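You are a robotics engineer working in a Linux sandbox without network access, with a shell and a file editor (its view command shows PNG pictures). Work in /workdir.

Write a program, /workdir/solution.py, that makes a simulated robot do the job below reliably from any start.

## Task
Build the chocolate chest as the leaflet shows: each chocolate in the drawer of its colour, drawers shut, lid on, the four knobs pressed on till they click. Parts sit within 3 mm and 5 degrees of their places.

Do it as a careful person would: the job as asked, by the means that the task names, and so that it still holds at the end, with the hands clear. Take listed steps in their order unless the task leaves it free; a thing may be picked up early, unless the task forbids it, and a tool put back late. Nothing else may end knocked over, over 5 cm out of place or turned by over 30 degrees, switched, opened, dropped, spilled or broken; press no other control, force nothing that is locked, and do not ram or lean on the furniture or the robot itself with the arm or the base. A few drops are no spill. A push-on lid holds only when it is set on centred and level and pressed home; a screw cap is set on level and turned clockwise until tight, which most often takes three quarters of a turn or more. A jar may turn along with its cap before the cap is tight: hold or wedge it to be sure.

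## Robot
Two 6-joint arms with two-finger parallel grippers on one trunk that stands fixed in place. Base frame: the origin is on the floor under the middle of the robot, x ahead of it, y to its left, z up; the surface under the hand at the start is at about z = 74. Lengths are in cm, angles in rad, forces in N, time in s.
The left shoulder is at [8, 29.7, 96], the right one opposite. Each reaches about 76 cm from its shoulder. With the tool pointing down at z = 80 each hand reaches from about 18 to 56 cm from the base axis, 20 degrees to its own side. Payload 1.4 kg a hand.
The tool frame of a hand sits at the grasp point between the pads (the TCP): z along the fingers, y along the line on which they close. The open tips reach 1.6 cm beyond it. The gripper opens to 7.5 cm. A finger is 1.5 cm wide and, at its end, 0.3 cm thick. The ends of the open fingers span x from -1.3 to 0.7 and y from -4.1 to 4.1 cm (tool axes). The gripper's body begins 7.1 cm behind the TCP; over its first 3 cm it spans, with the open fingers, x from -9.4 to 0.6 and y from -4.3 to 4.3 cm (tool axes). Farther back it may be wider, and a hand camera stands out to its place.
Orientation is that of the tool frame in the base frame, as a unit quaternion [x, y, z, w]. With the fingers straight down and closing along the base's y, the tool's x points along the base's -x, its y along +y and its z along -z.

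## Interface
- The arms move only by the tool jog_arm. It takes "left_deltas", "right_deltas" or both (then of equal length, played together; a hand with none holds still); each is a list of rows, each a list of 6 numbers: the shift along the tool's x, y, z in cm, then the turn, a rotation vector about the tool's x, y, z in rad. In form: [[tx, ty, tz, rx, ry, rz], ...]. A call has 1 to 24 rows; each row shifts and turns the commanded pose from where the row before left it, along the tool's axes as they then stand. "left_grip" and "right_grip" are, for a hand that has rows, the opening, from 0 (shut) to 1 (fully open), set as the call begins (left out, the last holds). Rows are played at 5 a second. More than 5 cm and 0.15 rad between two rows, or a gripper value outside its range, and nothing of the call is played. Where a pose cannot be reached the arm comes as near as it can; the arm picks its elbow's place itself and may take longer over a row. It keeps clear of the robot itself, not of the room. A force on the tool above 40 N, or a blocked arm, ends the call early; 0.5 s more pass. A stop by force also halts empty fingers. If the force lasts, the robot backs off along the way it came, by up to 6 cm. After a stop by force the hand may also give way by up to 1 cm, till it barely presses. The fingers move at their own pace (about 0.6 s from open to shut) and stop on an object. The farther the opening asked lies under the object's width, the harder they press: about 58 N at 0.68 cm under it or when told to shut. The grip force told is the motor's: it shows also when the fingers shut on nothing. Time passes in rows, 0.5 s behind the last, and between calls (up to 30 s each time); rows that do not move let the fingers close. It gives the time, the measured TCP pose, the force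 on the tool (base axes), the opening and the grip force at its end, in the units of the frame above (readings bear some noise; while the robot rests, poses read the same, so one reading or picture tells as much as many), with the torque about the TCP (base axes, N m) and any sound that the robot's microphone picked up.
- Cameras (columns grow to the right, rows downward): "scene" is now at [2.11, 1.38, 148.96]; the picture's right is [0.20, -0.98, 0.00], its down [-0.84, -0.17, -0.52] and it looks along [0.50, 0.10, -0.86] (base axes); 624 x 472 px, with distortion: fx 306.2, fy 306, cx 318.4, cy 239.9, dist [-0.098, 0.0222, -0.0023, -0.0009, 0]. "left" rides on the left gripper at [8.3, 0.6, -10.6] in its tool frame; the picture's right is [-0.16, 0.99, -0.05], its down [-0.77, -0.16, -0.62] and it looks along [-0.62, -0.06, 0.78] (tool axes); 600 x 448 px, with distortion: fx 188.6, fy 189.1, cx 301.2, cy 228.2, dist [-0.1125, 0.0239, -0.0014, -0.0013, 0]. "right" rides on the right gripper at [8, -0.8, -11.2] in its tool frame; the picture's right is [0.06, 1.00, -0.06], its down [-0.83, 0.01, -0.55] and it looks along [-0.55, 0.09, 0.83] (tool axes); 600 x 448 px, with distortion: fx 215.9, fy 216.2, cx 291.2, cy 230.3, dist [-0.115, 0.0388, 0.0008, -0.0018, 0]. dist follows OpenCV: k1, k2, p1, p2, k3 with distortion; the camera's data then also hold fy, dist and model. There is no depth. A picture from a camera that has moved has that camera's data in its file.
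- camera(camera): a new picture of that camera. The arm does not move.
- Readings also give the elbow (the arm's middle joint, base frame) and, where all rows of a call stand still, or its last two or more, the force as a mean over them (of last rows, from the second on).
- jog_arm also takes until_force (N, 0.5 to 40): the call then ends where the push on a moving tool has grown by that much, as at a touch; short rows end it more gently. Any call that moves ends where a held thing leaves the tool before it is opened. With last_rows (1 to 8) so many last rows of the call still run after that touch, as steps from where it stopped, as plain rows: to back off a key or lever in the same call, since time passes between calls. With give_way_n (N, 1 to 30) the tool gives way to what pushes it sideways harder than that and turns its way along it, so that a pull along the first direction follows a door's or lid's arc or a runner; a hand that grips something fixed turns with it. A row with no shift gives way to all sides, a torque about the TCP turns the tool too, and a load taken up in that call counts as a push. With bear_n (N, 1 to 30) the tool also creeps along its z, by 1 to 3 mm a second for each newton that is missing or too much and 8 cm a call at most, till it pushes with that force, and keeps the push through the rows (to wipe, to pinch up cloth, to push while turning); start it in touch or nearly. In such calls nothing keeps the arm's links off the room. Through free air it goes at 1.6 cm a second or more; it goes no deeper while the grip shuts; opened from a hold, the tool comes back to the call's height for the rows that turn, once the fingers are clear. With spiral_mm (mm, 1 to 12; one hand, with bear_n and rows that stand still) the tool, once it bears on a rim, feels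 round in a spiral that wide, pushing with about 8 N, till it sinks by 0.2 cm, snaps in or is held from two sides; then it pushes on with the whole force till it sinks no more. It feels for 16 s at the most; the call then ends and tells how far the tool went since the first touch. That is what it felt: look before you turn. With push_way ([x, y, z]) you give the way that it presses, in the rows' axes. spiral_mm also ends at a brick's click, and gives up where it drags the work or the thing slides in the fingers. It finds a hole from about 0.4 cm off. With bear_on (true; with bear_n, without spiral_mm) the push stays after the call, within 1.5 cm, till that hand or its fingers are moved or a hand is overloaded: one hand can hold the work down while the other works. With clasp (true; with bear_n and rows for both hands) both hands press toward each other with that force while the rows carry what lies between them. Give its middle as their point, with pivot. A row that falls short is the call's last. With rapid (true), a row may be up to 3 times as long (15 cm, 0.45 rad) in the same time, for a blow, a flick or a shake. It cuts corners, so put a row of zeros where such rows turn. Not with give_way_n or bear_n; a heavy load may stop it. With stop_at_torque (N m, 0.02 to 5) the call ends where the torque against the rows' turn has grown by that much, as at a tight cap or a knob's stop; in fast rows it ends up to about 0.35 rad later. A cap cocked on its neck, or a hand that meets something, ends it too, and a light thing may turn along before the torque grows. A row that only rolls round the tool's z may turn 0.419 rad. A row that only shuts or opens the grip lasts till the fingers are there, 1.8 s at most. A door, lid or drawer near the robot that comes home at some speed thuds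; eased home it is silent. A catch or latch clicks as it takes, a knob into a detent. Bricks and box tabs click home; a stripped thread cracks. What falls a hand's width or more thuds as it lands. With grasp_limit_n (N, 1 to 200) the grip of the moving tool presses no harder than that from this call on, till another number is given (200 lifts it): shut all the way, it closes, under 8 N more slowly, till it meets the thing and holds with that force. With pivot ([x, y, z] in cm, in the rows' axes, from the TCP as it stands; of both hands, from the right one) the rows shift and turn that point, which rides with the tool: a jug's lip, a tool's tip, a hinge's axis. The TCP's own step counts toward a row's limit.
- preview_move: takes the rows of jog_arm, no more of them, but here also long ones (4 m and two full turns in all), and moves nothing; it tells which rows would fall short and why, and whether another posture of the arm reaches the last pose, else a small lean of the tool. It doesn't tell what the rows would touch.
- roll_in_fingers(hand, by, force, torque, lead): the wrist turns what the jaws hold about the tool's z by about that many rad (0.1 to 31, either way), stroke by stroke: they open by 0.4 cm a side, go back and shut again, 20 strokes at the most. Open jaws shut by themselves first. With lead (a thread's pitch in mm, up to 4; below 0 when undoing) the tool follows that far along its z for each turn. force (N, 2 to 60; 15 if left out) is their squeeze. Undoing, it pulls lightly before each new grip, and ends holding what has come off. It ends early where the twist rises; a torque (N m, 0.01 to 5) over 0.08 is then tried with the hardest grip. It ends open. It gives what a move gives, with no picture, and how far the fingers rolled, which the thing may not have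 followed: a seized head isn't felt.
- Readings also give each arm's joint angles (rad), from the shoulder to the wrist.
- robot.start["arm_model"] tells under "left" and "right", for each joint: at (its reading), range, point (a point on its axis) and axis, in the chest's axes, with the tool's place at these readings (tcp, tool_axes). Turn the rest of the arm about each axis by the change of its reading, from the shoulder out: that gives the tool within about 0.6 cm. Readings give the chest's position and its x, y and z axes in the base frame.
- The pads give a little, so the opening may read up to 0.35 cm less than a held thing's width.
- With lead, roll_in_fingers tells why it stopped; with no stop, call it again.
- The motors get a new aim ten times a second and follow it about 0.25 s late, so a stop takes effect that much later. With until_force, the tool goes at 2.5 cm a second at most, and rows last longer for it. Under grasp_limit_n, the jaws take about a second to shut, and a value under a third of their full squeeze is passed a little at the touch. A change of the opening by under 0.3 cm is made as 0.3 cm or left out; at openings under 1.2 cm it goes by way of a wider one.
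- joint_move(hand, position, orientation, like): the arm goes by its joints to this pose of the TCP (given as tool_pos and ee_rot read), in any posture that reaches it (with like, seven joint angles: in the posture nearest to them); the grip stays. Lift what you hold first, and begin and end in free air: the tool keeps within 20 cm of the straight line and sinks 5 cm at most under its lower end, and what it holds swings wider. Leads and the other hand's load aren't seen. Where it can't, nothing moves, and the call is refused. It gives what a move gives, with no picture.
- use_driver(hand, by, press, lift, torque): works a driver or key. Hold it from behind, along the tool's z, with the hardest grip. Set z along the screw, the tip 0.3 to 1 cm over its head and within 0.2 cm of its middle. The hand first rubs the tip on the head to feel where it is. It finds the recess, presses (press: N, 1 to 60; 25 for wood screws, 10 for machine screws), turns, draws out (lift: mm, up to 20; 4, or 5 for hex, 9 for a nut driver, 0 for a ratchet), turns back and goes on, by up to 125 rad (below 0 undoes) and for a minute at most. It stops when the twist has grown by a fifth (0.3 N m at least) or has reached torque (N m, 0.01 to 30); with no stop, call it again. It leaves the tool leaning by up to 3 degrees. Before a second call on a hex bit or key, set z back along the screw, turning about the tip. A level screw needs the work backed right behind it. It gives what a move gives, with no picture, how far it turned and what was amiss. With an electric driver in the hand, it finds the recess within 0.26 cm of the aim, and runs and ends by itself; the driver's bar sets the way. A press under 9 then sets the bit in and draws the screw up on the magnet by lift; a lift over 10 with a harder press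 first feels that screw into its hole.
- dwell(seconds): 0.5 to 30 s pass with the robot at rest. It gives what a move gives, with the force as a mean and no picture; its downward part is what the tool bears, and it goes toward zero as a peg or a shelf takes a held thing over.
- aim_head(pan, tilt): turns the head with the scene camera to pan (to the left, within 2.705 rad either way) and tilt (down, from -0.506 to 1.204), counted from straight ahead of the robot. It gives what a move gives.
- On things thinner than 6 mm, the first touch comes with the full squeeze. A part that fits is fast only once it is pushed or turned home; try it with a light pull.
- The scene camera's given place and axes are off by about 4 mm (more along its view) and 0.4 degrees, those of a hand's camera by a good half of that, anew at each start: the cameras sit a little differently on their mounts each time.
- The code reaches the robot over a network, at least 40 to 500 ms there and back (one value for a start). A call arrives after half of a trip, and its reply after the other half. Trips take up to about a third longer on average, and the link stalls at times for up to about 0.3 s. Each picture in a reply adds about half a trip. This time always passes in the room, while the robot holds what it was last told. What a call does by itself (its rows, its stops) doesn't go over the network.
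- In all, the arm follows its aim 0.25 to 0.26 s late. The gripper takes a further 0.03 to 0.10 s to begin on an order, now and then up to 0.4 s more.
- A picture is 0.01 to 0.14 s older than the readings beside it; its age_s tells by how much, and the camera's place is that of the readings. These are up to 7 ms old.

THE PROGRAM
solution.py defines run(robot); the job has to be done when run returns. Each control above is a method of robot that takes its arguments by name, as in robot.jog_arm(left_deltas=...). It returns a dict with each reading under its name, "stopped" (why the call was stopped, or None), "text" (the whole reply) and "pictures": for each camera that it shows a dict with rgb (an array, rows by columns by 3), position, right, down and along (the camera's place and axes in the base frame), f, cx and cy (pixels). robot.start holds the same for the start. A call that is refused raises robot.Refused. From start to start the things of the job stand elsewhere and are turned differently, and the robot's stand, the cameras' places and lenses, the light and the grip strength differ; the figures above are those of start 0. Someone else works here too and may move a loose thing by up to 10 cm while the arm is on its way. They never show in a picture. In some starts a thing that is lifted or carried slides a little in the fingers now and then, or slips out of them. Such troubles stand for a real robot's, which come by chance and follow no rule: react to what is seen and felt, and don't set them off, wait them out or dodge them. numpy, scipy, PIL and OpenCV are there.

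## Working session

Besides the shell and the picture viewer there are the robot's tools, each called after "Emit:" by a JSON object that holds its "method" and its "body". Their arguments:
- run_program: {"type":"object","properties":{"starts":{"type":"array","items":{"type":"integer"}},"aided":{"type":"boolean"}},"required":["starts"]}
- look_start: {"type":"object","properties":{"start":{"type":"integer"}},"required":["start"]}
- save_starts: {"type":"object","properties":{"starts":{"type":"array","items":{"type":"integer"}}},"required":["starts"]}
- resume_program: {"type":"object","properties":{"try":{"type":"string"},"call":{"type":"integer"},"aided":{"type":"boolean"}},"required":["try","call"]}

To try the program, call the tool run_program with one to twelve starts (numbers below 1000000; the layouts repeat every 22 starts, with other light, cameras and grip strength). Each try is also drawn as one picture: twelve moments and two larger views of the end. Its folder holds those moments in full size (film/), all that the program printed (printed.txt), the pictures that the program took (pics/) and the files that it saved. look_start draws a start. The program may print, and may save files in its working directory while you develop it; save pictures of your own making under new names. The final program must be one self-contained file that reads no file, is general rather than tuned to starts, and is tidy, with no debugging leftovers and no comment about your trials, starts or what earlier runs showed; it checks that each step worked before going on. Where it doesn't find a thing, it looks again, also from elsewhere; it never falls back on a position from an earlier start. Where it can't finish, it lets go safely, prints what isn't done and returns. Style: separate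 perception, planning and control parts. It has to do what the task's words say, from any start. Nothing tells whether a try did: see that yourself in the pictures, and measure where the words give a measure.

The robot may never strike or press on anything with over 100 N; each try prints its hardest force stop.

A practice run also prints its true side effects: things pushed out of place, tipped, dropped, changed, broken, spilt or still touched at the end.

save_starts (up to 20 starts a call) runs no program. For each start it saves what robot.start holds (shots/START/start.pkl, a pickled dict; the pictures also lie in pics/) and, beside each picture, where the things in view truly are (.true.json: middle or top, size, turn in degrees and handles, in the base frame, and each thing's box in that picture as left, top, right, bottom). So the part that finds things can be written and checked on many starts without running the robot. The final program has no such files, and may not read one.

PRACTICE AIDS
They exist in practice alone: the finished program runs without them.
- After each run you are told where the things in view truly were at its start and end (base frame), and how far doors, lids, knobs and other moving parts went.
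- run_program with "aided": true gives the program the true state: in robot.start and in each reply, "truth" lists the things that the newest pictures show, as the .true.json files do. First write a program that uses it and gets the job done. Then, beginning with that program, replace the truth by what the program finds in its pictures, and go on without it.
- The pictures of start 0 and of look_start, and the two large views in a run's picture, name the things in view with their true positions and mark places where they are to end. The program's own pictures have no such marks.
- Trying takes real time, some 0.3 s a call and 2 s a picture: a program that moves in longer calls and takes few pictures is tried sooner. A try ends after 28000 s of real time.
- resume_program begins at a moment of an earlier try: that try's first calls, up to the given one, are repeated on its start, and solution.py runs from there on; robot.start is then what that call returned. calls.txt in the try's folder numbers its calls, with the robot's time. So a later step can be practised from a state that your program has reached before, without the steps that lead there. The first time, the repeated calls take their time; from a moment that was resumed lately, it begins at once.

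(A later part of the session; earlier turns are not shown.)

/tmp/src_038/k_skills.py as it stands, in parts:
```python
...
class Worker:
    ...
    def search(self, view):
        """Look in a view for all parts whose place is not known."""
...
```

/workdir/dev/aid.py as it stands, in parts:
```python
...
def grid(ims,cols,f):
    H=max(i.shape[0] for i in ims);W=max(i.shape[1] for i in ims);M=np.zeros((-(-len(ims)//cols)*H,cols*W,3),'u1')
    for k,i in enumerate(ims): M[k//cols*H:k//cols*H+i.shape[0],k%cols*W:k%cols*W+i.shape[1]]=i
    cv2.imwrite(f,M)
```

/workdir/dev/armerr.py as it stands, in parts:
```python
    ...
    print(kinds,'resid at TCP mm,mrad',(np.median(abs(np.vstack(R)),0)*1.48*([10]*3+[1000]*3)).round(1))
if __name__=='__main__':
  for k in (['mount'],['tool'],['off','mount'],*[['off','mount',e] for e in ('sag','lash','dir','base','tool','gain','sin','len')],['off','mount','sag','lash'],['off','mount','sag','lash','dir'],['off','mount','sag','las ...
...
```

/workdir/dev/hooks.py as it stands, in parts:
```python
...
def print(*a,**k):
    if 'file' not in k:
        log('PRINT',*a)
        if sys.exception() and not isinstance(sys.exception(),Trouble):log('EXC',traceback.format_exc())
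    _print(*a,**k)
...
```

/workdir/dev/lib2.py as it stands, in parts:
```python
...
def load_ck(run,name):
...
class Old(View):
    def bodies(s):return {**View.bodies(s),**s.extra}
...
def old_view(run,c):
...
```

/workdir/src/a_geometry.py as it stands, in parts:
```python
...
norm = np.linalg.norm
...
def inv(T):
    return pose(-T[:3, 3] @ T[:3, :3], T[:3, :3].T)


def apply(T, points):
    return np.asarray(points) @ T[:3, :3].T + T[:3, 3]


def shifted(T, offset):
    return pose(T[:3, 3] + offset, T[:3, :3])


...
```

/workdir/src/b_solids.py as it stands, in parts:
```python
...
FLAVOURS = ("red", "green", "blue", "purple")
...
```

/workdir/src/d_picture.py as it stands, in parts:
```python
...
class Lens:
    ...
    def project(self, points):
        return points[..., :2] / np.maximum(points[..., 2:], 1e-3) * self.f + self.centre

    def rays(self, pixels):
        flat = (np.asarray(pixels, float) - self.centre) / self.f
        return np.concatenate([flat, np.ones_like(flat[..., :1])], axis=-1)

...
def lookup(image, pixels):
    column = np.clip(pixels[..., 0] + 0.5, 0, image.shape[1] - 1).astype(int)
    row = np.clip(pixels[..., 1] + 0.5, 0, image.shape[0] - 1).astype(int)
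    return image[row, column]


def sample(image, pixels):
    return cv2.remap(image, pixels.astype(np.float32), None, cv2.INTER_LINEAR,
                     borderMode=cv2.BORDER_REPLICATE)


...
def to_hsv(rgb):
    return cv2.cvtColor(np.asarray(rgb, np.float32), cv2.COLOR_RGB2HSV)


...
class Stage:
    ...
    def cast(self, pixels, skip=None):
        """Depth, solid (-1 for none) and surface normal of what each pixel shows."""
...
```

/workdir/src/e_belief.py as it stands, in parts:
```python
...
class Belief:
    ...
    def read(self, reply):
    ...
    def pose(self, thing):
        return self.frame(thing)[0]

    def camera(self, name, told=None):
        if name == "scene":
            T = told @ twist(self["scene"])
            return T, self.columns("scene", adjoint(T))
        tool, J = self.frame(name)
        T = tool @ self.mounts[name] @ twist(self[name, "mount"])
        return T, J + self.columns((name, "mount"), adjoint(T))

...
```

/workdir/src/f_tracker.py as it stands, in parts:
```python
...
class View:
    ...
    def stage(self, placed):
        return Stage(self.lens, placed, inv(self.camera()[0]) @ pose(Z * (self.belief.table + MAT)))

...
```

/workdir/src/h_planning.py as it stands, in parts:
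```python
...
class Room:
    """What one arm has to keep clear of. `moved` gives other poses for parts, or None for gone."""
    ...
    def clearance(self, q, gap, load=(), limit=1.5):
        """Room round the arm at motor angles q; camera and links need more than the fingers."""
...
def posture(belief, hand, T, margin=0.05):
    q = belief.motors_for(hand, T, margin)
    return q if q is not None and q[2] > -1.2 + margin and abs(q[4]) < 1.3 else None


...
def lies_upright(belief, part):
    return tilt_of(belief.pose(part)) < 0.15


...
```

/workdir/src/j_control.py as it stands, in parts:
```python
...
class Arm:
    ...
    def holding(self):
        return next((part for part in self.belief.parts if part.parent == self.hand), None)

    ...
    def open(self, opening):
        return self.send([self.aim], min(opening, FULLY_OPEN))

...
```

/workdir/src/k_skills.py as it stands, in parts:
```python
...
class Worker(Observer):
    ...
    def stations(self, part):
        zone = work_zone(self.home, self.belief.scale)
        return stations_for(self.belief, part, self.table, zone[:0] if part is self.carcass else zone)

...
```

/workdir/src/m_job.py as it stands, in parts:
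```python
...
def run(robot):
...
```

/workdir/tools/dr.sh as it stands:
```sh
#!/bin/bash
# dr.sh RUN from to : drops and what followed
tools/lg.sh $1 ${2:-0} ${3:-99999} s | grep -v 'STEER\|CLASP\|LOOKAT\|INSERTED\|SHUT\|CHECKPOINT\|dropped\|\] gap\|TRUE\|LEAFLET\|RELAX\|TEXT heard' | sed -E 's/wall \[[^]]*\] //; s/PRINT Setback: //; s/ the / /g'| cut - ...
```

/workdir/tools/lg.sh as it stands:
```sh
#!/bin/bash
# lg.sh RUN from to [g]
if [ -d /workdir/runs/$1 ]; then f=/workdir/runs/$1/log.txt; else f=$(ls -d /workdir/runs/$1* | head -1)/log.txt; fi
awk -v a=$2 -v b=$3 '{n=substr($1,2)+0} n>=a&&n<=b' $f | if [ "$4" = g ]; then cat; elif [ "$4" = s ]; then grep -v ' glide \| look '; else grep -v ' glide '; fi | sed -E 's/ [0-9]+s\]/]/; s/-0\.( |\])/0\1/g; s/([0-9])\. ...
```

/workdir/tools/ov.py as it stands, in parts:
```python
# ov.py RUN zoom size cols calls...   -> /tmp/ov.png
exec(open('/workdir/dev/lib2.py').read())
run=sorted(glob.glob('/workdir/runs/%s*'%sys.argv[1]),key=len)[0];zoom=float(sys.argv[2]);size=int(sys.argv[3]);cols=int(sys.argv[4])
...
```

View /workdir/runs/041_start14/film.png

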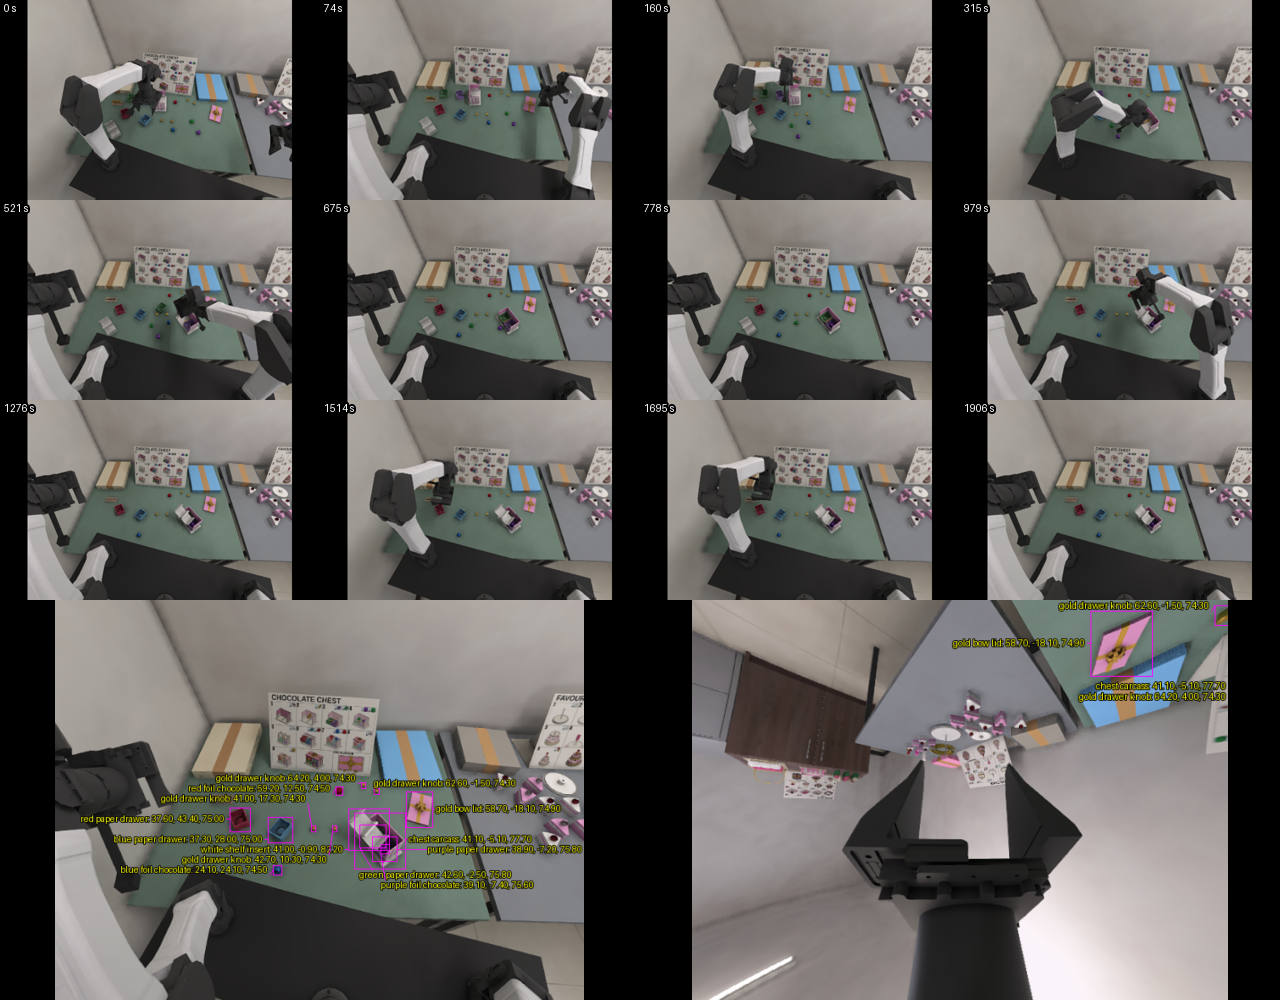

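```bash
cd /workdir && cat > tools/dr.py <<'EOF'
# dr.py RUN [from to] : drops and what followed, compact
import sys,re,subprocess
a=sys.argv[1:]+['0','99999'][len(sys.argv)-2:]
L=subprocess.run(['tools/dr.sh',*a,'220'],capture_output=True,text=True).stdout.split('\n');out=[];last=None;on=len(sys.argv)>2
for l in L:
    m=re.match(r'\[(\d+)\] (\S+) ?(.*)',l)
    if not m:continue
    n,k,r=m.groups();r=re.sub(r'(red|green|blue|purple) (d|c)\w+',lambda m:m[1][0]+m[2].upper(),r).replace(' up [0 0 1]','')
    if k=='DROP' or 'held thing left' in r:on=True;out.append('\n')
    if not on or k=='SURVEY':continue
    if k=='FIND':
        t=re.search(r'true \((.*)\)',r);t=t[1].replace(',','').replace('.0 ',' ') if t else ''
        s=re.sub(r'( -?[01]-?[01]-?[01]:\S+| askew:\S+)* \d+s true.*','',r).split(' ',2)
        key=(s[0],s[1],re.sub(r'.*\] -?\d+','',s[2],1) if 'up' not in s[-1] and len(s)>2 else s[-1].split('up')[-1],t.split()[1:])
        if key==last:out.append('"');continue
        last=key;out.append('%s:F %s T(%s)'%(n,s[-1],t));continue
    if k=='PICK':r=re.sub(r' at .*','',r).replace('left','L').replace('right','R');r=re.sub(r'round \[[^]]*\] ','',r)
    else:last=None
    out.append('%s:%s %s'%(n,k,r[:70]))
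print(' | '.join(out).replace('| "','"'))
EOF
for s in 15 16 17; do echo "== $s"; python3 tools/dr.py 041_start$s; done
```

```text
== 15

 | 161:DROP pD [57.9 10.1 8.6] -100 | 170:F 1.33 [59.9 11.3 0] -99 T(0.6 -98 90) " | 173:PICK pD L sides [0 -2.8 1.7] 42 0 " " | 231:PICK knob R 0 0 | 242:SETDOWN knob [30 -10] 0 [0 0 1] | 254:PICK gD L sides [0 0 1.7] 0 0 | 264:SETDOWN gD [52 42] 0 [0 0 1] | 275:PICK gD L sides [0 -2.8 1.7] 36 0 | 
 | 289:DROP gD [50.5 25.5 12.6] -49 up [0 -0.2 1] | 296:F False T(1.7 -51 121) " " | 304:F 0.88 [46.6 24.3 2.5] -74 up [-1 0 0] T(1.1 -51 121) | 307:F 1.42 [46.4 22.9 0] 130 T(1.6 -51 121) | 310:PICK gD L sides [0 0 1.7] 0 0 " | 313:PICK gD L sides [0 -2.8 1.7] 36 0 | 316:F 1.62 [47.3 23.7 1.6] -50 up [0 0.5 0.9] T(0.7 -51 121) | 316:PICK gD L sides [0 2.5 1.7] 15 0 " " | 326:SETDOWN gD [44 46] -60 [0 0 1] | 336:PICK gD L sides [0 -2.8 1.7] 42 0 | 378:PICK pC R 10 0 | 
 | 390:DROP pC [41.3 -2.6 13.7] 22 up [0 -0.1 1] | 399:F False T(12 -78 176) " " " " " " | 423:purple choc is not to be seen. | 432:F False T(12 -78 176) " " " " " " | 456:purple choc is not to be seen. | 465:F False T(12 -78 176) " " " " " " | 489:purple choc is not to be seen. | 489:PRINT SKIP pC | 493:PICK gC R 42 0 | 506:SETDOWN gC [46 18] 30 [0 0 1] | 522:PICK gC L 10 0 | 
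 | 535:DROP gC [45.8 17.9 13] 29 | 542:F 1.92 [45 18.4 0] 0 T(0.6 55 0) " | 545:PICK gC L 10 0 " " | 584:PICK shelf L middle [0 -1.2 2.4] 30 0 | 
 | 597:DROP shelf [43.1 21.6 13] 29 up [0 0.1 1] | 604:F 1.78 [42.7 23.3 0] 25 T(0.5 -154 0) " | 607:PICK shelf L middle [0 -1.2 2.4] 30 0 " " | 640:PICK bD L sides [0 -2.8 1.7] 36 0 | 647:F 1.33 [61.6 25.3 0] -115 T(0.6 -115 90) | 
 | 656:DROP bD [38.2 3.6 13] -130 | 663:F 1.49 [37.6 3.8 0] 33 T(0.9 -146 102) " | 671:PICK bD R sides [0 2.5 1.7] 15 0 " " | 681:blue drawer is wrong way round. | 681:there is no place for bD. | 681:there is no place for bD. | 681:PRINT too many setbacks in one step
== 16

 | 279:DROP gD [39.1 2.5 9.4] -122 | 286:F 1.78 [39 2.3 2.6] -110 up [1 0 0] T(1.5 -43 101) | 289:F 1.75 [40.4 5 3.3] 137 up [1 -0.2 0.1] T(1.2 -43 101) | 289:PICK gD L sides [2.45 2 1.65] 70 0 " " | 299:SETDOWN gD [52 46] 0 [1 0 0] | 309:PICK gD L sides [2.45 2 1.65] 37 0 | 312:F 1.82 [51.8 46.3 2.6] 55 up [1 0 0] T(0.5 -178 90) " | 314:PICK gD L sides [2.45 2 1.65] -110 0 " " | 323:SETDOWN gD [30 44] -90 [1 0 0] | 333:PICK gD L sides [2.45 2 1.65] -70 0 | 338:F 1.78 [30.2 44.4 2.6] 0 up [1 0 0] T(0.8 -88 90) " | 346:SETDOWN gD [52 46] 0 [1 0 0] | 358:PICK gD L sides [2.45 2 1.65] 37 0 | 364:F 1.95 [51.9 46.1 2.6] 98 up [1 0 0] T(1 2 90) " | 370:SETDOWN gD [48 48] 180 [0 -1 0] | 380:PICK gD L sides [0 -2.8 1.7] 42 0 | 385:F 1.9 [48 44.3 3.4] 0 up [0 -1 0] T(1 -1 0) | 385:PICK gD L sides [0 -2 1.65] 110 0 " " | 397:SETDOWN gD [28 46] -90 [0 -1 0] | 406:PICK gD L sides [0 -2 1.65] 53 0 | 411:F 1.87 [28.3 45.9 3.4] -90 up [0 -1 0] T(0.8 -91 0) | 446:PICK bD L sides [0 -2.8 1.7] 36 0 | 
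 | 462:DROP bD [45.7 20.1 4.6] -88 | 469:F 1.93 [46.3 22.5 0] 97 T(1.3 -84 90) " | 475:PICK bD L sides [0 -2.8 1.7] 36 0 " " | 519:PICK gC R 10 0 | 
 | 534:DROP gC [39.6 -4.6 12.7] 32 up [0 -0.1 1] | 541:F False T(11.4 109 157) " " " " " " | 564:green choc is not to be seen. | 571:F False T(11.4 109 157) " " " " " " | 594:green choc is not to be seen. | 601:F False T(11.4 109 157) " " " " " " | 624:green choc is not to be seen. | 624:PRINT SKIP gC | 627:PICK bC R 20 0 | 
 | 640:DROP bC [42.6 -2.8 10.1] 28 up [0.1 -0.1 1] | 648:F 1.61 [42.1 -6.6 1.3] -176 up [0 1 0] T(2.9 -126 29) " | 653:there is no way to grasp bC. | 661:F 1.58 [42.3 -5.2 1.3] -108 up [0 1 0] T(2.9 -126 29) | 666:F False T(2.2 -126 29) | 671:F 1.52 [41.8 -5.3 4] 0 up [0 0 -1] T(1.5 -126 29) " | 674:there is no way to grasp bC. | 682:F 1.59 [42.2 -6.6 1.3] -175 up [0 1 0] T(2.9 -126 29) | 687:F False T(2.6 -126 29) | 692:F 1.59 [41.5 -4.9 1.8] 0 T(1.6 -126 29) | 695:F 1.72 [42.6 -3.9 2.4] -23 up [0 1 0] T(2.2 -126 29) | 695:there is no way to grasp bC. | 695:PRINT SKIP bC | 699:PICK shelf R middle [0 -1.2 2.4] -25 0 | 712:SETDOWN shelf [34 -22] 30 [0 0 1] | 722:PICK shelf L middle [0 1.2 2.4] 42 0 | 
 | 739:DROP shelf [35.3 -19.6 11.7] 31 | 747:F 1.9 [33.7 -21.5 0] 29 T(1.2 -151 0) " | 752:PICK shelf L middle [0 1.2 2.4] 42 0 " " | 815:PICK rD R sides [0 0 1.7] 36 0 | 827:SETDOWN rD [34 -20] -150 [0 0 1] | 841:PICK rD L sides [0 -2.8 1.7] 36 0 | 
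 | 855:DROP rD [33.7 0.2 10.9] -132 | 862:F 1.87 [33.3 0.3 0] 48 T(1.1 -132 90) " | 868:PICK rD L sides [0 -2.8 1.7] 36 0 " " | 908:PICK pD L sides [0 -2.8 1.7] 42 0 | 
 | 923:DROP pD [56.4 6.6 14.4] -110 | 932:F 1.67 [59.1 7.4 0] -106 T(1.2 -107 90) " | 935:PICK pD L sides [0 -2.8 1.7] 36 0 " " | 991:PICK rC L 20 0 | 
 | 1005:DROP rC [40 -4.8 11.9] -26 | 1011:F False T(6.4 47 23) " " " " " " " | 1037:red choc is not to be seen. | 1040:there is no way to grasp rC. | 1043:F False T(3.7 47 23) " " " " " " " | 1069:red choc is not to be seen. | 1069:PRINT SKIP rC | 1072:PICK pC R 20 0 | 1076:F 1.29 [48.5 -9.1 0] -5 T(1.3 -148 0) | 
 | 1087:DROP pC [44.2 -0.2 9.7] 47 | 1096:F False T(4.7 -90 2) " " " | 1112:F 1.94 [40.1 3.9 9] 110 up [0 1 0] T(6.2 -90 2) " | 1115:PICK pC L 90 0 | 1118:F False T(6.6 -90 2) | 1118:purple choc is not where it was. | 1126:F False T(6.6 -90 2) " " " | 1138:F 1.79 [45.7 1.9 9] -40 up [0 1 0] T(3.6 -90 2) " | 1141:PICK pC L -53 0 | 1144:F False T(4 -90 2) | 1144:purple choc is not where it was. | 1153:F False T(4 -90 2) | 1156:F 1.62 [42.9 4.7 9] -46 up [0 1 0] T(5.6 -90 2) | 1159:F False T(5.6 -90 2) " " " " " | 1176:purple choc is not to be seen. | 1176:PRINT SKIP pC | 1179:PICK lid L 30 0 | 
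 | 1194:DROP lid [45.1 11.3 13.2] 41 up [0 0.2 1] | 1202:F 1.92 [45.2 13.5 0] 38 T(1 -143 0) " | 1205:PICK lid L 30 0 " " | 1247:PICK knob L -40 0 | 
 | 1262:DROP knob [39.7 12.3 6] -26 up [0.4 0.1 0.9] | 1270:F 1.76 [49 12.9 1.8] 0 up [0 0 -1] T(1.1 14 180) | 1273:F 1.99 [48.9 12.9 0] -1 T(1.1 14 180) | 1273:PICK knob L -40 0 " " | 1364:knob does not go in. | 1367:SETDOWN knob [32 18] 0 [0 0 1] | 1380:PICK knob L -40 0 | 1429:STOP stopped in row 2 (left hand): arm was blocked (arm near other arm); co | 1458:STOP stopped in row 2 (left hand): arm was blocked (arm near other arm); co | 1489:STOP stopped in row 2 (left hand): arm was blocked (arm near other arm); co | 1524:knob does not go in. | 1527:SETDOWN knob [30 16] 0 [0 0 1] | 1541:PICK knob L -40 0 | 1588:STOP stopped in row 2 (left hand): arm was blocked (arm near other arm); co | 1612:STOP stopped in row 2 (left hand): arm was blocked (arm near other arm); co | 1638:STOP stopped in row 2 (left hand): arm was blocked (arm near other arm); co | 1672:STOP stopped in row 3 (left hand): arm was blocked (arm near other arm); co | 1700:knob does not go in. | 1700:PRINT SKIP knob | 1703:SETDOWN knob [30 16] 0 [0 0 1] | 1716:PICK knob R 45 0 | 1725:SETDOWN knob [30 24] 60 [0 0 1] | 1738:PICK knob L -40 0 | 
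 | 1750:DROP knob [37.5 14.8 3.7] 35 up [0.6 -0.5 0.6] | 1757:F 2.0 [30.5 19.7 0] 0 T(0.9 115 0) " | 1760:PICK knob L -40 0 " " | 1800:PICK knob R 45 0 | 1812:SETDOWN knob [30 24] 60 [0 0 1] | 1826:PICK knob L -40 0 | 
 | 1838:DROP knob [36.6 0.2 9] 43 up [0.9 -0.5 0.1] | 1847:F 1.68 [37.2 2.5 0.7] -129 up [0 1 0.1] T(1.1 53 90) " | 1850:there is no way to grasp knob. | 1858:F 1.58 [36.6 3 0] 0 T(1 53 90) | 1861:F 2.0 [37.4 2.4 0.7] -126 up [0 1 0.1] T(1.1 53 90) | 1861:there is no way to grasp knob. | 1869:F 1.69 [37.2 2.5 0.7] -131 up [0 1 0.1] T(1.1 53 90) " | 1872:there is no way to grasp knob. | 1872:PRINT SKIP knob | 1875:PICK knob R 45 0 | 1884:SETDOWN knob [30 24] 60 [0 0 1] | 1897:PICK knob L -40 0 | 
 | 1909:DROP knob [37.5 14.9 3.6] 35 up [0.6 -0.5 0.6] | 1917:F 1.76 [37.3 2.5 0.7] -130 up [0 1 0.1] T(1.1 53 90) " | 1920:there is no way to grasp knob. | 1928:F 1.77 [37.2 2.5 0.7] -131 up [0 1 0.1] T(1.1 53 90) " | 1931:there is no way to grasp knob. | 1939:F 1.7 [37.3 2.5 0.7] -127 up [0 1 0.1] T(1.1 53 90) " | 1942:there is no way to grasp knob. | 1942:PRINT SKIP knob | 1950:PRINT DONE
== 17

 | 174:DROP bD [42.7 14 4.8] -129 up [0 -0.1 1] | 181:F 1.82 [43.5 16.7 0] 55 T(1 -124 90) " | 187:PICK bD L sides [0 -2.8 1.7] 42 0 " " | 227:PICK gD L sides [0 -2.8 1.7] 42 0 | 
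 | 244:DROP gD [53.1 27.6 9.6] -113 | 251:F 1.74 [54.1 30.4 0] 64 T(1.1 -115 90) " | 254:PICK gD L sides [0 -2.8 1.7] 42 0 " " | 295:PICK bC L 42 0 | 306:SETDOWN bC [46 22] 0 [0 0 1] | 317:PICK bC L 10 0 | 
 | 331:DROP bC [42.4 2.6 10.2] 35 up [0 -0.1 1] | 340:F 1.61 [39.1 8.2 0] 0 T(0.6 -127 90) " | 343:PICK bC L 10 0 | 346:F 1.95 [38.4 8.7 1.2] 48 up [0 1 0] T(0.7 -127 90) | 346:PICK bC L 110 0 " | 351:F 1.72 [39.4 7.9 0] 0 T(0.7 -127 90) | 351:PICK bC L 10 0 " " | 386:PICK gC L 10 0 | 
 | 400:DROP gC [43.7 2 10.4] -55 up [0.1 0.1 1] | 409:F False T(9.1 -50 178) " " " " " " | 429:green choc is not to be seen. | 438:F False T(9.1 -50 178) " " " " " " | 458:green choc is not to be seen. | 467:F False T(9.1 -50 178) " " " " " " | 487:green choc is not to be seen. | 487:PRINT SKIP gC | 491:PICK shelf L middle [0 1.2 2.4] 15 0 | 
 | 506:DROP shelf [47.3 41 10.4] 109 | 513:F False T(1.2 118 16) " " | 526:F 1.86 [46.3 43.6 1.6] -62 up [-0.3 0 1] T(0.7 118 16) " | 529:PICK shelf L middle [0 1.2 2.4] 42 0 " " | 568:PICK rD L sides [0 -2.8 1.7] 36 0 | 
 | 582:DROP rD [45.5 41.3 9] -71 | 589:F 1.7 [44.6 44.2 0] 111 T(0.8 -69 90) " | 595:PICK rD L sides [0 -2.8 1.7] 36 0 " " | 636:PICK pD L sides [0 -2.8 1.7] 36 0 | 
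 | 651:DROP pD [47.1 14 9.6] -106 | 659:F 1.85 [48.5 16.4 0] 76 T(0.9 -104 90) " | 665:PICK pD L sides [0 -2.8 1.7] 36 0 " " | 709:PICK rC L 42 0 | 720:SETDOWN rC [40 20] 0 [0 0 1] | 731:PICK rC L 0 0 | 
 | 747:DROP rC [41.3 6.6 10.1] 38 up [0 -0.1 1] | 755:F 2.0 [41.5 8.4 0] 0 T(0.6 82 0) " | 758:PICK rC L 0 0 " " | 795:red choc is sliding out of hand. | 795:there is no place for rC. | 795:there is no place for rC. | 795:PRINT SKIP rC | 799:PICK pC R 42 0 | 810:SETDOWN pC [30 16] 30 [0 0 1] | 819:PICK pC R 10 0 | 
 | 835:DROP pC [34.6 11.9 8.9] 2 up [0 0.1 1] | 838:there is no place for rC. | 838:there is no place for rC. | 838:there is no place for rC. | 838:PRINT SKIP pC | 839:PICK lid R 15 0 | 
 | 852:DROP lid [46.2 -7.8 9.5] 82 up [0 0.1 1] | 855:there is no place for rC. | 855:there is no place for rC. | 855:there is no place for rC. | 855:PRINT too many setbacks in one step/workdir/tools/dr.py:14: DeprecationWarning: 'count' is passed as positional argument
  key=(s[0],s[1],re.sub(r'.*\] -?\d+','',s[2],1) if 'up' not in s[-1] and len(s)>2 else s[-1].split('up')[-1],t.split()[1:])
/workdir/tools/dr.py:14: DeprecationWarning: 'count' is passed as positional argument
  key=(s[0],s[1],re.sub(r'.*\] -?\d+','',s[2],1) if 'up' not in s[-1] and len(s)>2 else s[-1].split('up')[-1],t.split()[1:])
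/workdir/tools/dr.py:14: DeprecationWarning: 'count' is passed as positional argument
  key=(s[0],s[1],re.sub(r'.*\] -?\d+','',s[2],1) if 'up' not in s[-1] and len(s)>2 else s[-1].split('up')[-1],t.split()[1:])
```

```bash
cd /workdir && sed -i "s/,s\[2\],1)/,s[2],count=1)/" tools/dr.py; cat > /tmp/c.py <<'EOF'
exec(open('/workdir/dev/lib2.py').read())
def calls(run,a,b):return [c for c in range(a,b+1) if os.path.exists('/workdir/runs/%s/ov/%03d.pkl'%(run,c))]
def crop(run,c,name,span=3.2,out=200,near=None):
    v=old_view(run,c);back=inv(v.camera()[0])
    P=[apply(v.belief.pose(p),p.shape.middle) for p in v.P.values() if p.name==name and v.was[p][2]] or [np.array(t['centre']) for k,T,t in v.truth if k==name]
    if not P:return None
    m=apply(back,P[0]);u=v.lens.project(m);r=span*v.lens.f/m[2];g=(u+np.mgrid[-1:1:out*1j,-1:1:out*1j].T*r).astype('f4')
    im=np.clip(cv2.remap(v.image,g,None,cv2.INTER_CUBIC),0,255).astype('u1')[...,::-1]
    im=np.ascontiguousarray(im if v.cam=='scene' else im[::-1,::-1]);cv2.putText(im,'%d %s %.0f'%(c,v.cam[0],norm(m)),(2,12),0,.4,(0,255,255));return im
if __name__=='__main__':
    ims=[crop('041_start16',c,'knob',2) for c in (1270,1273,1276,1278,1757,1760,1847,1850)]
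    ims+=[crop('041_start17',c,'blue chocolate',2.5) for c in (340,343,346,351)]+[crop('041_start17',c,'red chocolate',2.5) for c in (755,758)]+[crop('041_start15',c,'green chocolate',2.5) for c in (542,545)]
    for run,a,b,n in (('041_start15',391,396,'purple'),('041_start16',535,538,'green'),('041_start16',641,651,'blue'),('041_start16',1006,1008,'red'),('041_start16',1088,1096,'purple'),('041_start17',401,406,'green')):
        cs=calls(run,a,b);print(cs);ims+=[i for c in cs[-2:] if (i:=crop(run,c,'carcass',11)) is not None]
    grid(ims,8,'/tmp/a.png')
EOF
python3 /tmp/c.py
```

```text
[394, 395]
[537, 538]
[644, 645, 648]
[]
[1091, 1092, 1096]
[404, 405]
```

View /tmp/a.png

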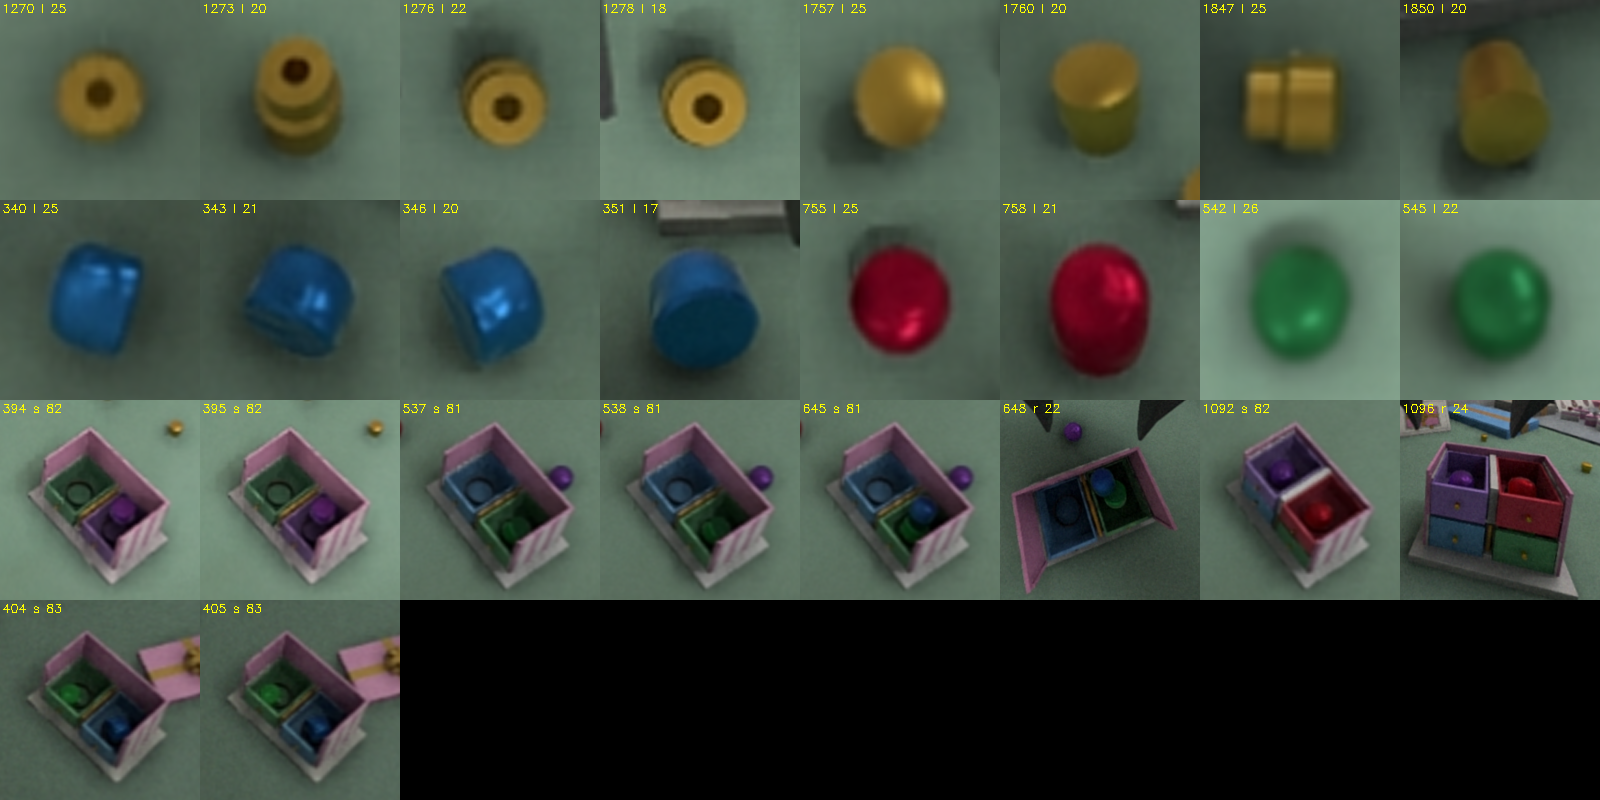

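```bash
cd /workdir && cat > /tmp/c2.py <<'EOF'
exec(open('/tmp/c.py').read().split('if __name__')[0])
def crop2(run,c,name,span=4,out=260):
    v=old_view(run,c);back=inv(v.camera()[0]);C=[T for k,T,t in v.truth if k=='carcass'][0]
    w=apply(v.belief.pose(v.P['carcass'])@inv(C),[np.array(t['centre']) for k,T,t in v.truth if k==name][0])
    m=apply(back,w);u=v.lens.project(m);r=span*v.lens.f/m[2];g=(u+np.mgrid[-1:1:out*1j,-1:1:out*1j].T*r).astype('f4')
    raw=cv2.remap(cv2.GaussianBlur(v.image,(0,0),.7),g,None,cv2.INTER_CUBIC)[::-1,::-1];s=to_hsv(raw.clip(0)+3)[...,1]
    im=np.ascontiguousarray(np.clip(raw*2,0,255).astype('u1')[...,::-1]);cv2.putText(im,'%d %s %.0f'%(c,v.cam[0],norm(m)),(2,12),0,.4,(0,255,255))
    return np.vstack([im,np.repeat((s*255).clip(0,255).astype('u1')[...,None],3,2)])
grid([crop2('041_start15',399,'purple chocolate'),crop2('041_start16',541,'green chocolate'),crop2('041_start16',648,'green chocolate'),crop2('041_start16',1011,'red chocolate'),crop2('041_start17',409,'green chocolate'),crop2('041_start17',409,'blue chocolate')],6,'/tmp/a.png')
EOF
python3 /tmp/c2.py; tools/lg.sh 041_start17 775 795 | tail -12
```

```text
[775] look l [0 0.1 0 0 0 0] 5 | red choc 1 0.93 1.00 1.00 [0 0 0.1 0 0 0] | red drawer 1 0.90 0.98 0.55 [0 -0.4 0.2 0 0 0] | carcass 1 0.92 0.91 0.56 [0 0 0 0 0 0]
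[777] look l [0.4 -0.4 0 0 0 0.1] 5 | red choc 1 0.76 1.00 1.00 [0 0 0 0 -0.1 0] | red drawer 1 0.92 0.99 0.43 [0 -0.1 0.1 0.1 0 0] | carcass 1 0.92 0.92 0.57 [0 0 0 0 0 0]
[777] STEER red choc [-0.2 3.4] True [-0.4 0.6 -0.3] [-0.4 0.6 -0.3] F [2 -1 0]
[782] look l [0.4 -0.1 -0.5 0 -0.2 0.1] 4 | red choc 1 0.64 1.00 0.96 [-0.1 -0.1 0.1 -0.1 -0.1 0.1] | red drawer 1 0.94 0.92 0.32 [-0.2 0 0.2 0.1 0 0] | carcass 1 0.95 0.92 0.53 [0 0 0 0 0 0]
[786] look l [0.4 -0.3 -0.2 0 -0.1 0.1] 4 | red choc 1 0.64 1.00 0.96 [-0.1 -0.1 0.1 -0.1 -0.1 0.1] | red drawer 1 0.97 0.96 0.30 [-0.1 0 0.1 0.1 0 0] | carcass 1 0.94 0.95 0.54 [0 0 0 0 0 0]
[789] look l [0.3 -0.2 -0.4 0 -0.1 0.1] 4 | red choc 1 0.62 1.00 0.99 [4.2 4.2 10 -2.4 2.4 0] | red drawer 1 0.96 0.96 0.30 [0 0 0 0.1 0 -0.1] | carcass 1 0.94 0.96 0.57 [0 0 0 0 0 0]
[794] look l [-0.2 1.8 1 -0.1 -0.1 0] 4 | red choc 1 0.56 1.00 0.99 [-0.8 -0.8 0.5 -2.2 2.2 0.2] | red drawer 1 0.90 0.94 0.18 [0 0 0 0 0 -0.1] | carcass 1 0.97 0.92 0.59 [0 0 0 0 0 0]
[795] PRINT Setback: the red choc is sliding out of the hand.
[795] PRINT Setback: there is no place for the red choc.
[795] PRINT Setback: there is no place for the red choc.
[795] PRINT SKIP red choc
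```

View /tmp/a.png

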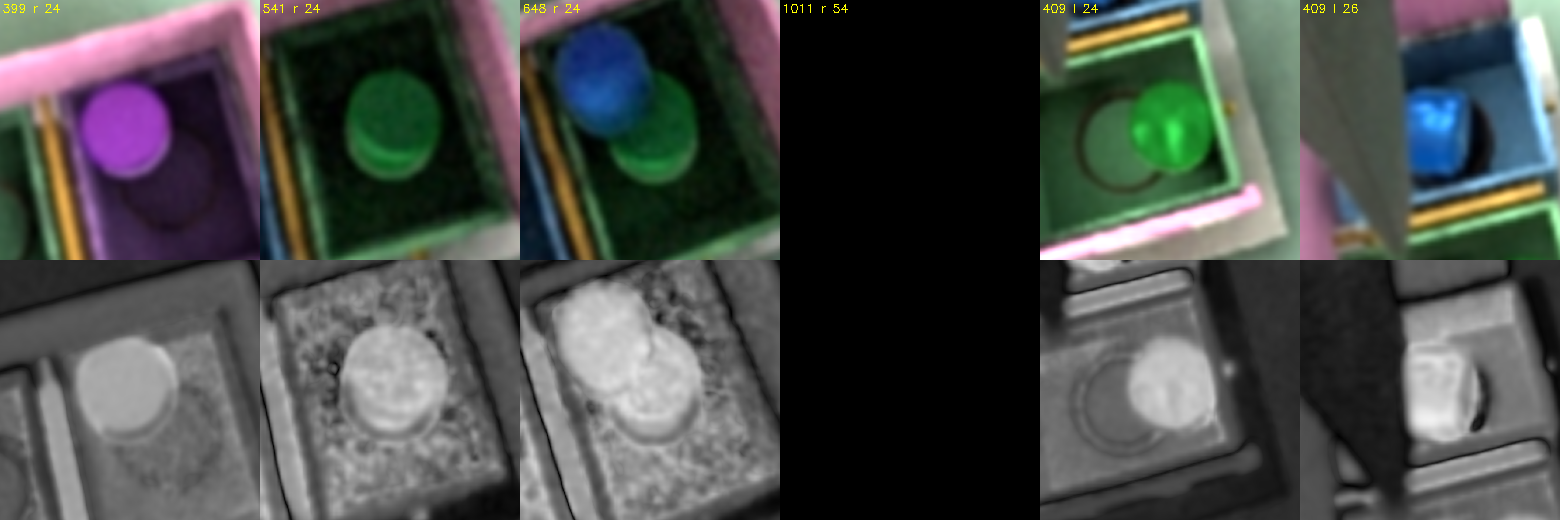

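```bash
cd /workdir && cat > /tmp/s.py <<'EOF'
exec(open('/workdir/dev/lib2.py').read())
import collections,random
random.seed(0)
for run in sorted(os.listdir('runs'))[-15:]:
    cs=[int(f[:-4]) for f in os.listdir('runs/%s/ov'%run)];D=collections.defaultdict(list)
    for c in random.sample(cs,min(len(cs),30)):
        try:v=old_view(run,c)
        except Exception as e:continue
        pl=v.bodies();keys=list(pl);st=v.stage(list(pl.values()))
        for p in v.P.values():
            if p.flavour and v.was[p][0] and norm(pl[p][1][:3,3])<(35 if v.cam!='scene' else 200):
                m=apply(pl[p][1],p.shape.middle);u=v.lens.project(m);r=(.9 if p.is_round else 3)*v.lens.f/m[2]
                px=(u+np.mgrid[-1:1:15j,-1:1:15j].T*r).reshape(-1,2);d,sh,n=st.cast(px);ok=(st.body[sh]==keys.index(p))&lookup(v.lens.valid,px)
                if not p.is_round:ok&=np.sum((v.lens.rays(px)*d[:,None]-m)*n,1)<0
                h=lookup(v.hsv,px[ok]);D[p.flavour,p.kind,v.cam=='scene']+=list(h[:,1]*h[:,2]/(h[:,2]+12))
    f=lambda k,q:'/'.join('%2d'%(100*x) for x in np.percentile(D[k],q)) if len(D[k])>30 else '/'.join(['--']*len(q))
    print(run[9:].rjust(2),' | '.join('%s %s (%s)'%(f((fl,'drawer',False),[50,90]),f((fl,'chocolate',False),[15,50]),f((fl,'chocolate',True),[50])) for fl in FLAVOURS))
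EOF
python3 /tmp/s.py
```

```text
 3 55/59 65/73 (--) | 27/34 49/58 (--) | 50/52 63/65 (--) | 33/37 49/55 (--)
 5 52/58 70/78 (--) | 30/36 52/59 (--) | 45/50 62/65 (--) | 34/41 47/53 (--)
 6 62/70 --/-- (--) | --/-- 59/65 (57) | 45/56 59/61 (61) | 35/40 49/52 (--)
 1 61/68 76/80 (--) | 41/44 --/-- (--) | 41/50 58/67 (--) | 32/36 52/55 (--)
10 65/69 78/83 (74) | --/-- --/-- (60) | 47/53 70/72 (66) | 37/41 57/60 (53)
11 64/67 79/82 (--) | 43/47 66/72 (--) | 42/45 68/72 (--) | 37/40 58/60 (--)
12 64/69 70/77 (73) | 36/41 --/-- (58) | 44/49 64/69 (62) | 36/41 49/54 (--)
13 52/56 71/75 (--) | 32/36 60/64 (--) | 37/45 64/67 (--) | 29/32 50/53 (--)
 4 64/66 76/79 (--) | 37/40 59/67 (--) | 50/53 67/70 (--) | 39/42 58/60 (--)
 8 61/65 65/74 (70) | 36/39 55/61 (60) | 44/48 59/66 (63) | 32/36 49/52 (49)
 9 64/66 73/77 (61) | --/-- 61/66 (53) | 45/47 61/66 (56) | 33/38 50/53 (40)
14 --/-- 69/73 (71) | 32/36 54/60 (59) | 37/42 60/63 (61) | 26/31 47/51 (48)
15 60/64 80/81 (74) | 30/34 46/60 (--) | 42/47 68/69 (63) | 34/37 54/57 (--)
16 60/64 76/78 (71) | 41/44 --/-- (--) | 55/58 67/71 (--) | 40/46 51/56 (50)
17 65/69 79/85 (69) | --/-- 64/68 (59) | 42/53 61/72 (62) | 36/40 53/58 (49)
```

```bash
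cd /workdir && cat > /tmp/d.py <<'EOF'
exec(open('/workdir/dev/lib2.py').read())
job=load_ck('041_start17','8');B=job.belief;arm=job.arms['left'];part=arm.holding();print(part.name,part.local,arm.gap,lies_upright(B,part),B.pose(part))
room=Room(B,'left',{part:None},False);S=job.stations(part);print(len(S),set(tuple(T[:2,3].round()) for T,_ in S))
r=[]
for T,_ in S:
    q=posture(B,'left',shifted(T,Z*.6)@inv(part.local),.03)
    r.append(None if q is None else round(float(room.clearance(q,arm.gap+2,[(part.shape,part.local)])),2))
print(r[:40])
EOF
python3 /tmp/d.py
```

```text
red chocolate [[-0.71 -0.7  -0.11 -0.63]
 [-0.7   0.71  0.   -0.06]
 [ 0.08  0.08 -0.99  1.03]
 [ 0.    0.    0.    1.  ]] 2.41 False [[  0.86   0.03  -0.51  18.84]
 [ -0.25   0.89  -0.37  39.4 ]
 [  0.45   0.45   0.77 114.2 ]
 [  0.     0.     0.     1.  ]]
180 {(np.float64(35.0), np.float64(27.0)), (np.float64(39.0), np.float64(21.0)), (np.float64(40.0), np.float64(20.0)), (np.float64(31.0), np.float64(17.0)), (np.float64(34.0), np.float64(25.0)), (np.float64(41.0), np.float64(21.0)), (np.float64(32.0), np.float64(18.0)), (np.float64(33.0), np.float64(17.0)), (np.float64(33.0), np.float64(26.0)), (np.float64(35.0), np.float64(26.0)), (np.float64(39.0), np.float64(20.0)), (np.float64(40.0), np.float64(19.0)), (np.float64(31.0), np.float64(19.0)), (np.float64(34.0), np.float64(27.0)), (np.float64(41.0), np.float64(20.0)), (np.float64(33.0), np.float64(19.0)), (np.float64(32.0), np.float64(17.0)), (np.float64(35.0), np.float64(25.0)), (np.float64(33.0), np.float64(25.0)), (np.float64(40.0), np.float64(21.0)), (np.float64(39.0), np.float64(19.0)), (np.float64(31.0), np.float64(18.0)), (np.float64(34.0), np.float64(26.0)), (np.float64(33.0), np.float64(18.0)), (np.float64(41.0), np.float64(19.0)), (np.float64(32.0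), np.float64(19.0)), (np.float64(33.0), np.float64(27.0))}
[-0.1, -0.1, None, None, None, None, -0.1, -0.1, -0.1, -0.1, -0.1, -0.1, -0.1, -0.1, None, None, None, None, -0.1, -0.1, -0.1, -0.1, -0.1, -0.1, -0.1, -0.1, -0.1, None, None, None, None, -0.1, -0.1, -0.1, -0.1, -0.1, -0.39, -0.39, None, None]
```

```bash
cd /workdir && tools/lg.sh 041_start17 778 794 g | grep glide; python3 tools/ov.py 041_start17 3 130 4 777 786 789 794
```

```text
[778] glide l True left [0.3 0.4 0.8 0 0.8 0] aim-q [-2 15 -5 -4 -3 1] way [0 1 0 -1 -1 0] dq [-4 0 -7 9 15 4] q2 -0.27
[779] glide l nudge left [-0.9 2.8 3.4 -0.7 0.3 -0.1] aim-q [3 8 -4 -3 4 0] way [0 1 0 0 1 1] dq [-3 -6 -6 1 7 1] q2 -0.27
[780] glide l nudge left [-0.7 0.4 -2.7 0.2 0.4 0.5] aim-q [2 18 -4 7 -2 5] way [0 1 0 1 0 1] dq [-1 8 -6 1 6 12] q2 -0.28
[781] glide l nudge left [-0.2 -0.4 -0.1 -0.1 0.6 -1.2] aim-q [0 14 -4 4 6 6] way [0 1 0 0 1 1] dq [-3 1 -5 4 10 -18] q2 -0.28
[783] glide l nudge left [-0.9 0.2 -0.1 0.1 0.1 -0.3] aim-q [1 -2 -4 0 2 5] way [0 0 0 0 1 1] dq [-1 3 -6 4 2 -3] q2 -0.28
[784] glide l nudge left [0.5 -0.5 -0.2 0.2 0.7 -0.8] aim-q [0 -2 -7 7 8 2] way [0 0 0 0 1 1] dq [-2 3 -9 10 11 -11] q2 -0.27
[785] glide l nudge left [0 -0.5 0 0.3 0.6 0] aim-q [0 -3 -4 3 8 2] way [0 0 0 0 1 1] dq [-3 3 -8 11 9 3] q2 -0.27
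[787] glide l nudge left [-0.8 0.2 0.5 0.4 0.1 0.9] aim-q [1 -2 -4 1 4 7] way [0 0 0 0 1 1] dq [-2 3 -9 12 0 17] q2 -0.27
[788] glide l nudge left [-0.1 -0.5 0.3 0.4 0.4 0.5] aim-q [1 -2 -4 3 6 4] way [0 0 0 0 1 1] dq [-2 3 -9 13 5 10] q2 -0.27
[790] glide l True left [-3.2 -1.9 -1.4 0.4 -0.2 0] aim-q [-7 12 1 -7 2 11] way [-1 1 -1 0 1 1] dq [-3 3 0 4 -4 6] q2 -0.30
[791] glide l nudge left [-2.3 -0.6 -1.9 0.3 0.3 0.4] aim-q [-3 21 -5 3 -5 9] way [0 1 0 0 1 1] dq [-5 6 -5 5 6 14] q2 -0.30
[792] glide l nudge left [-1.9 -0.9 -1.4 0.2 0.5 -0.5] aim-q [-1 22 -3 4 -9 10] way [0 1 0 0 1 1] dq [-6 6 -8 7 9 -2] q2 -0.29
[793] glide l nudge left [-1.1 -0.6 -1.2 0.2 0.8 -0.7] aim-q [-1 24 -1 3 -8 1] way [0 1 0 0 1 0] dq [-7 6 -10 8 15 -5] q2 -0.29
```

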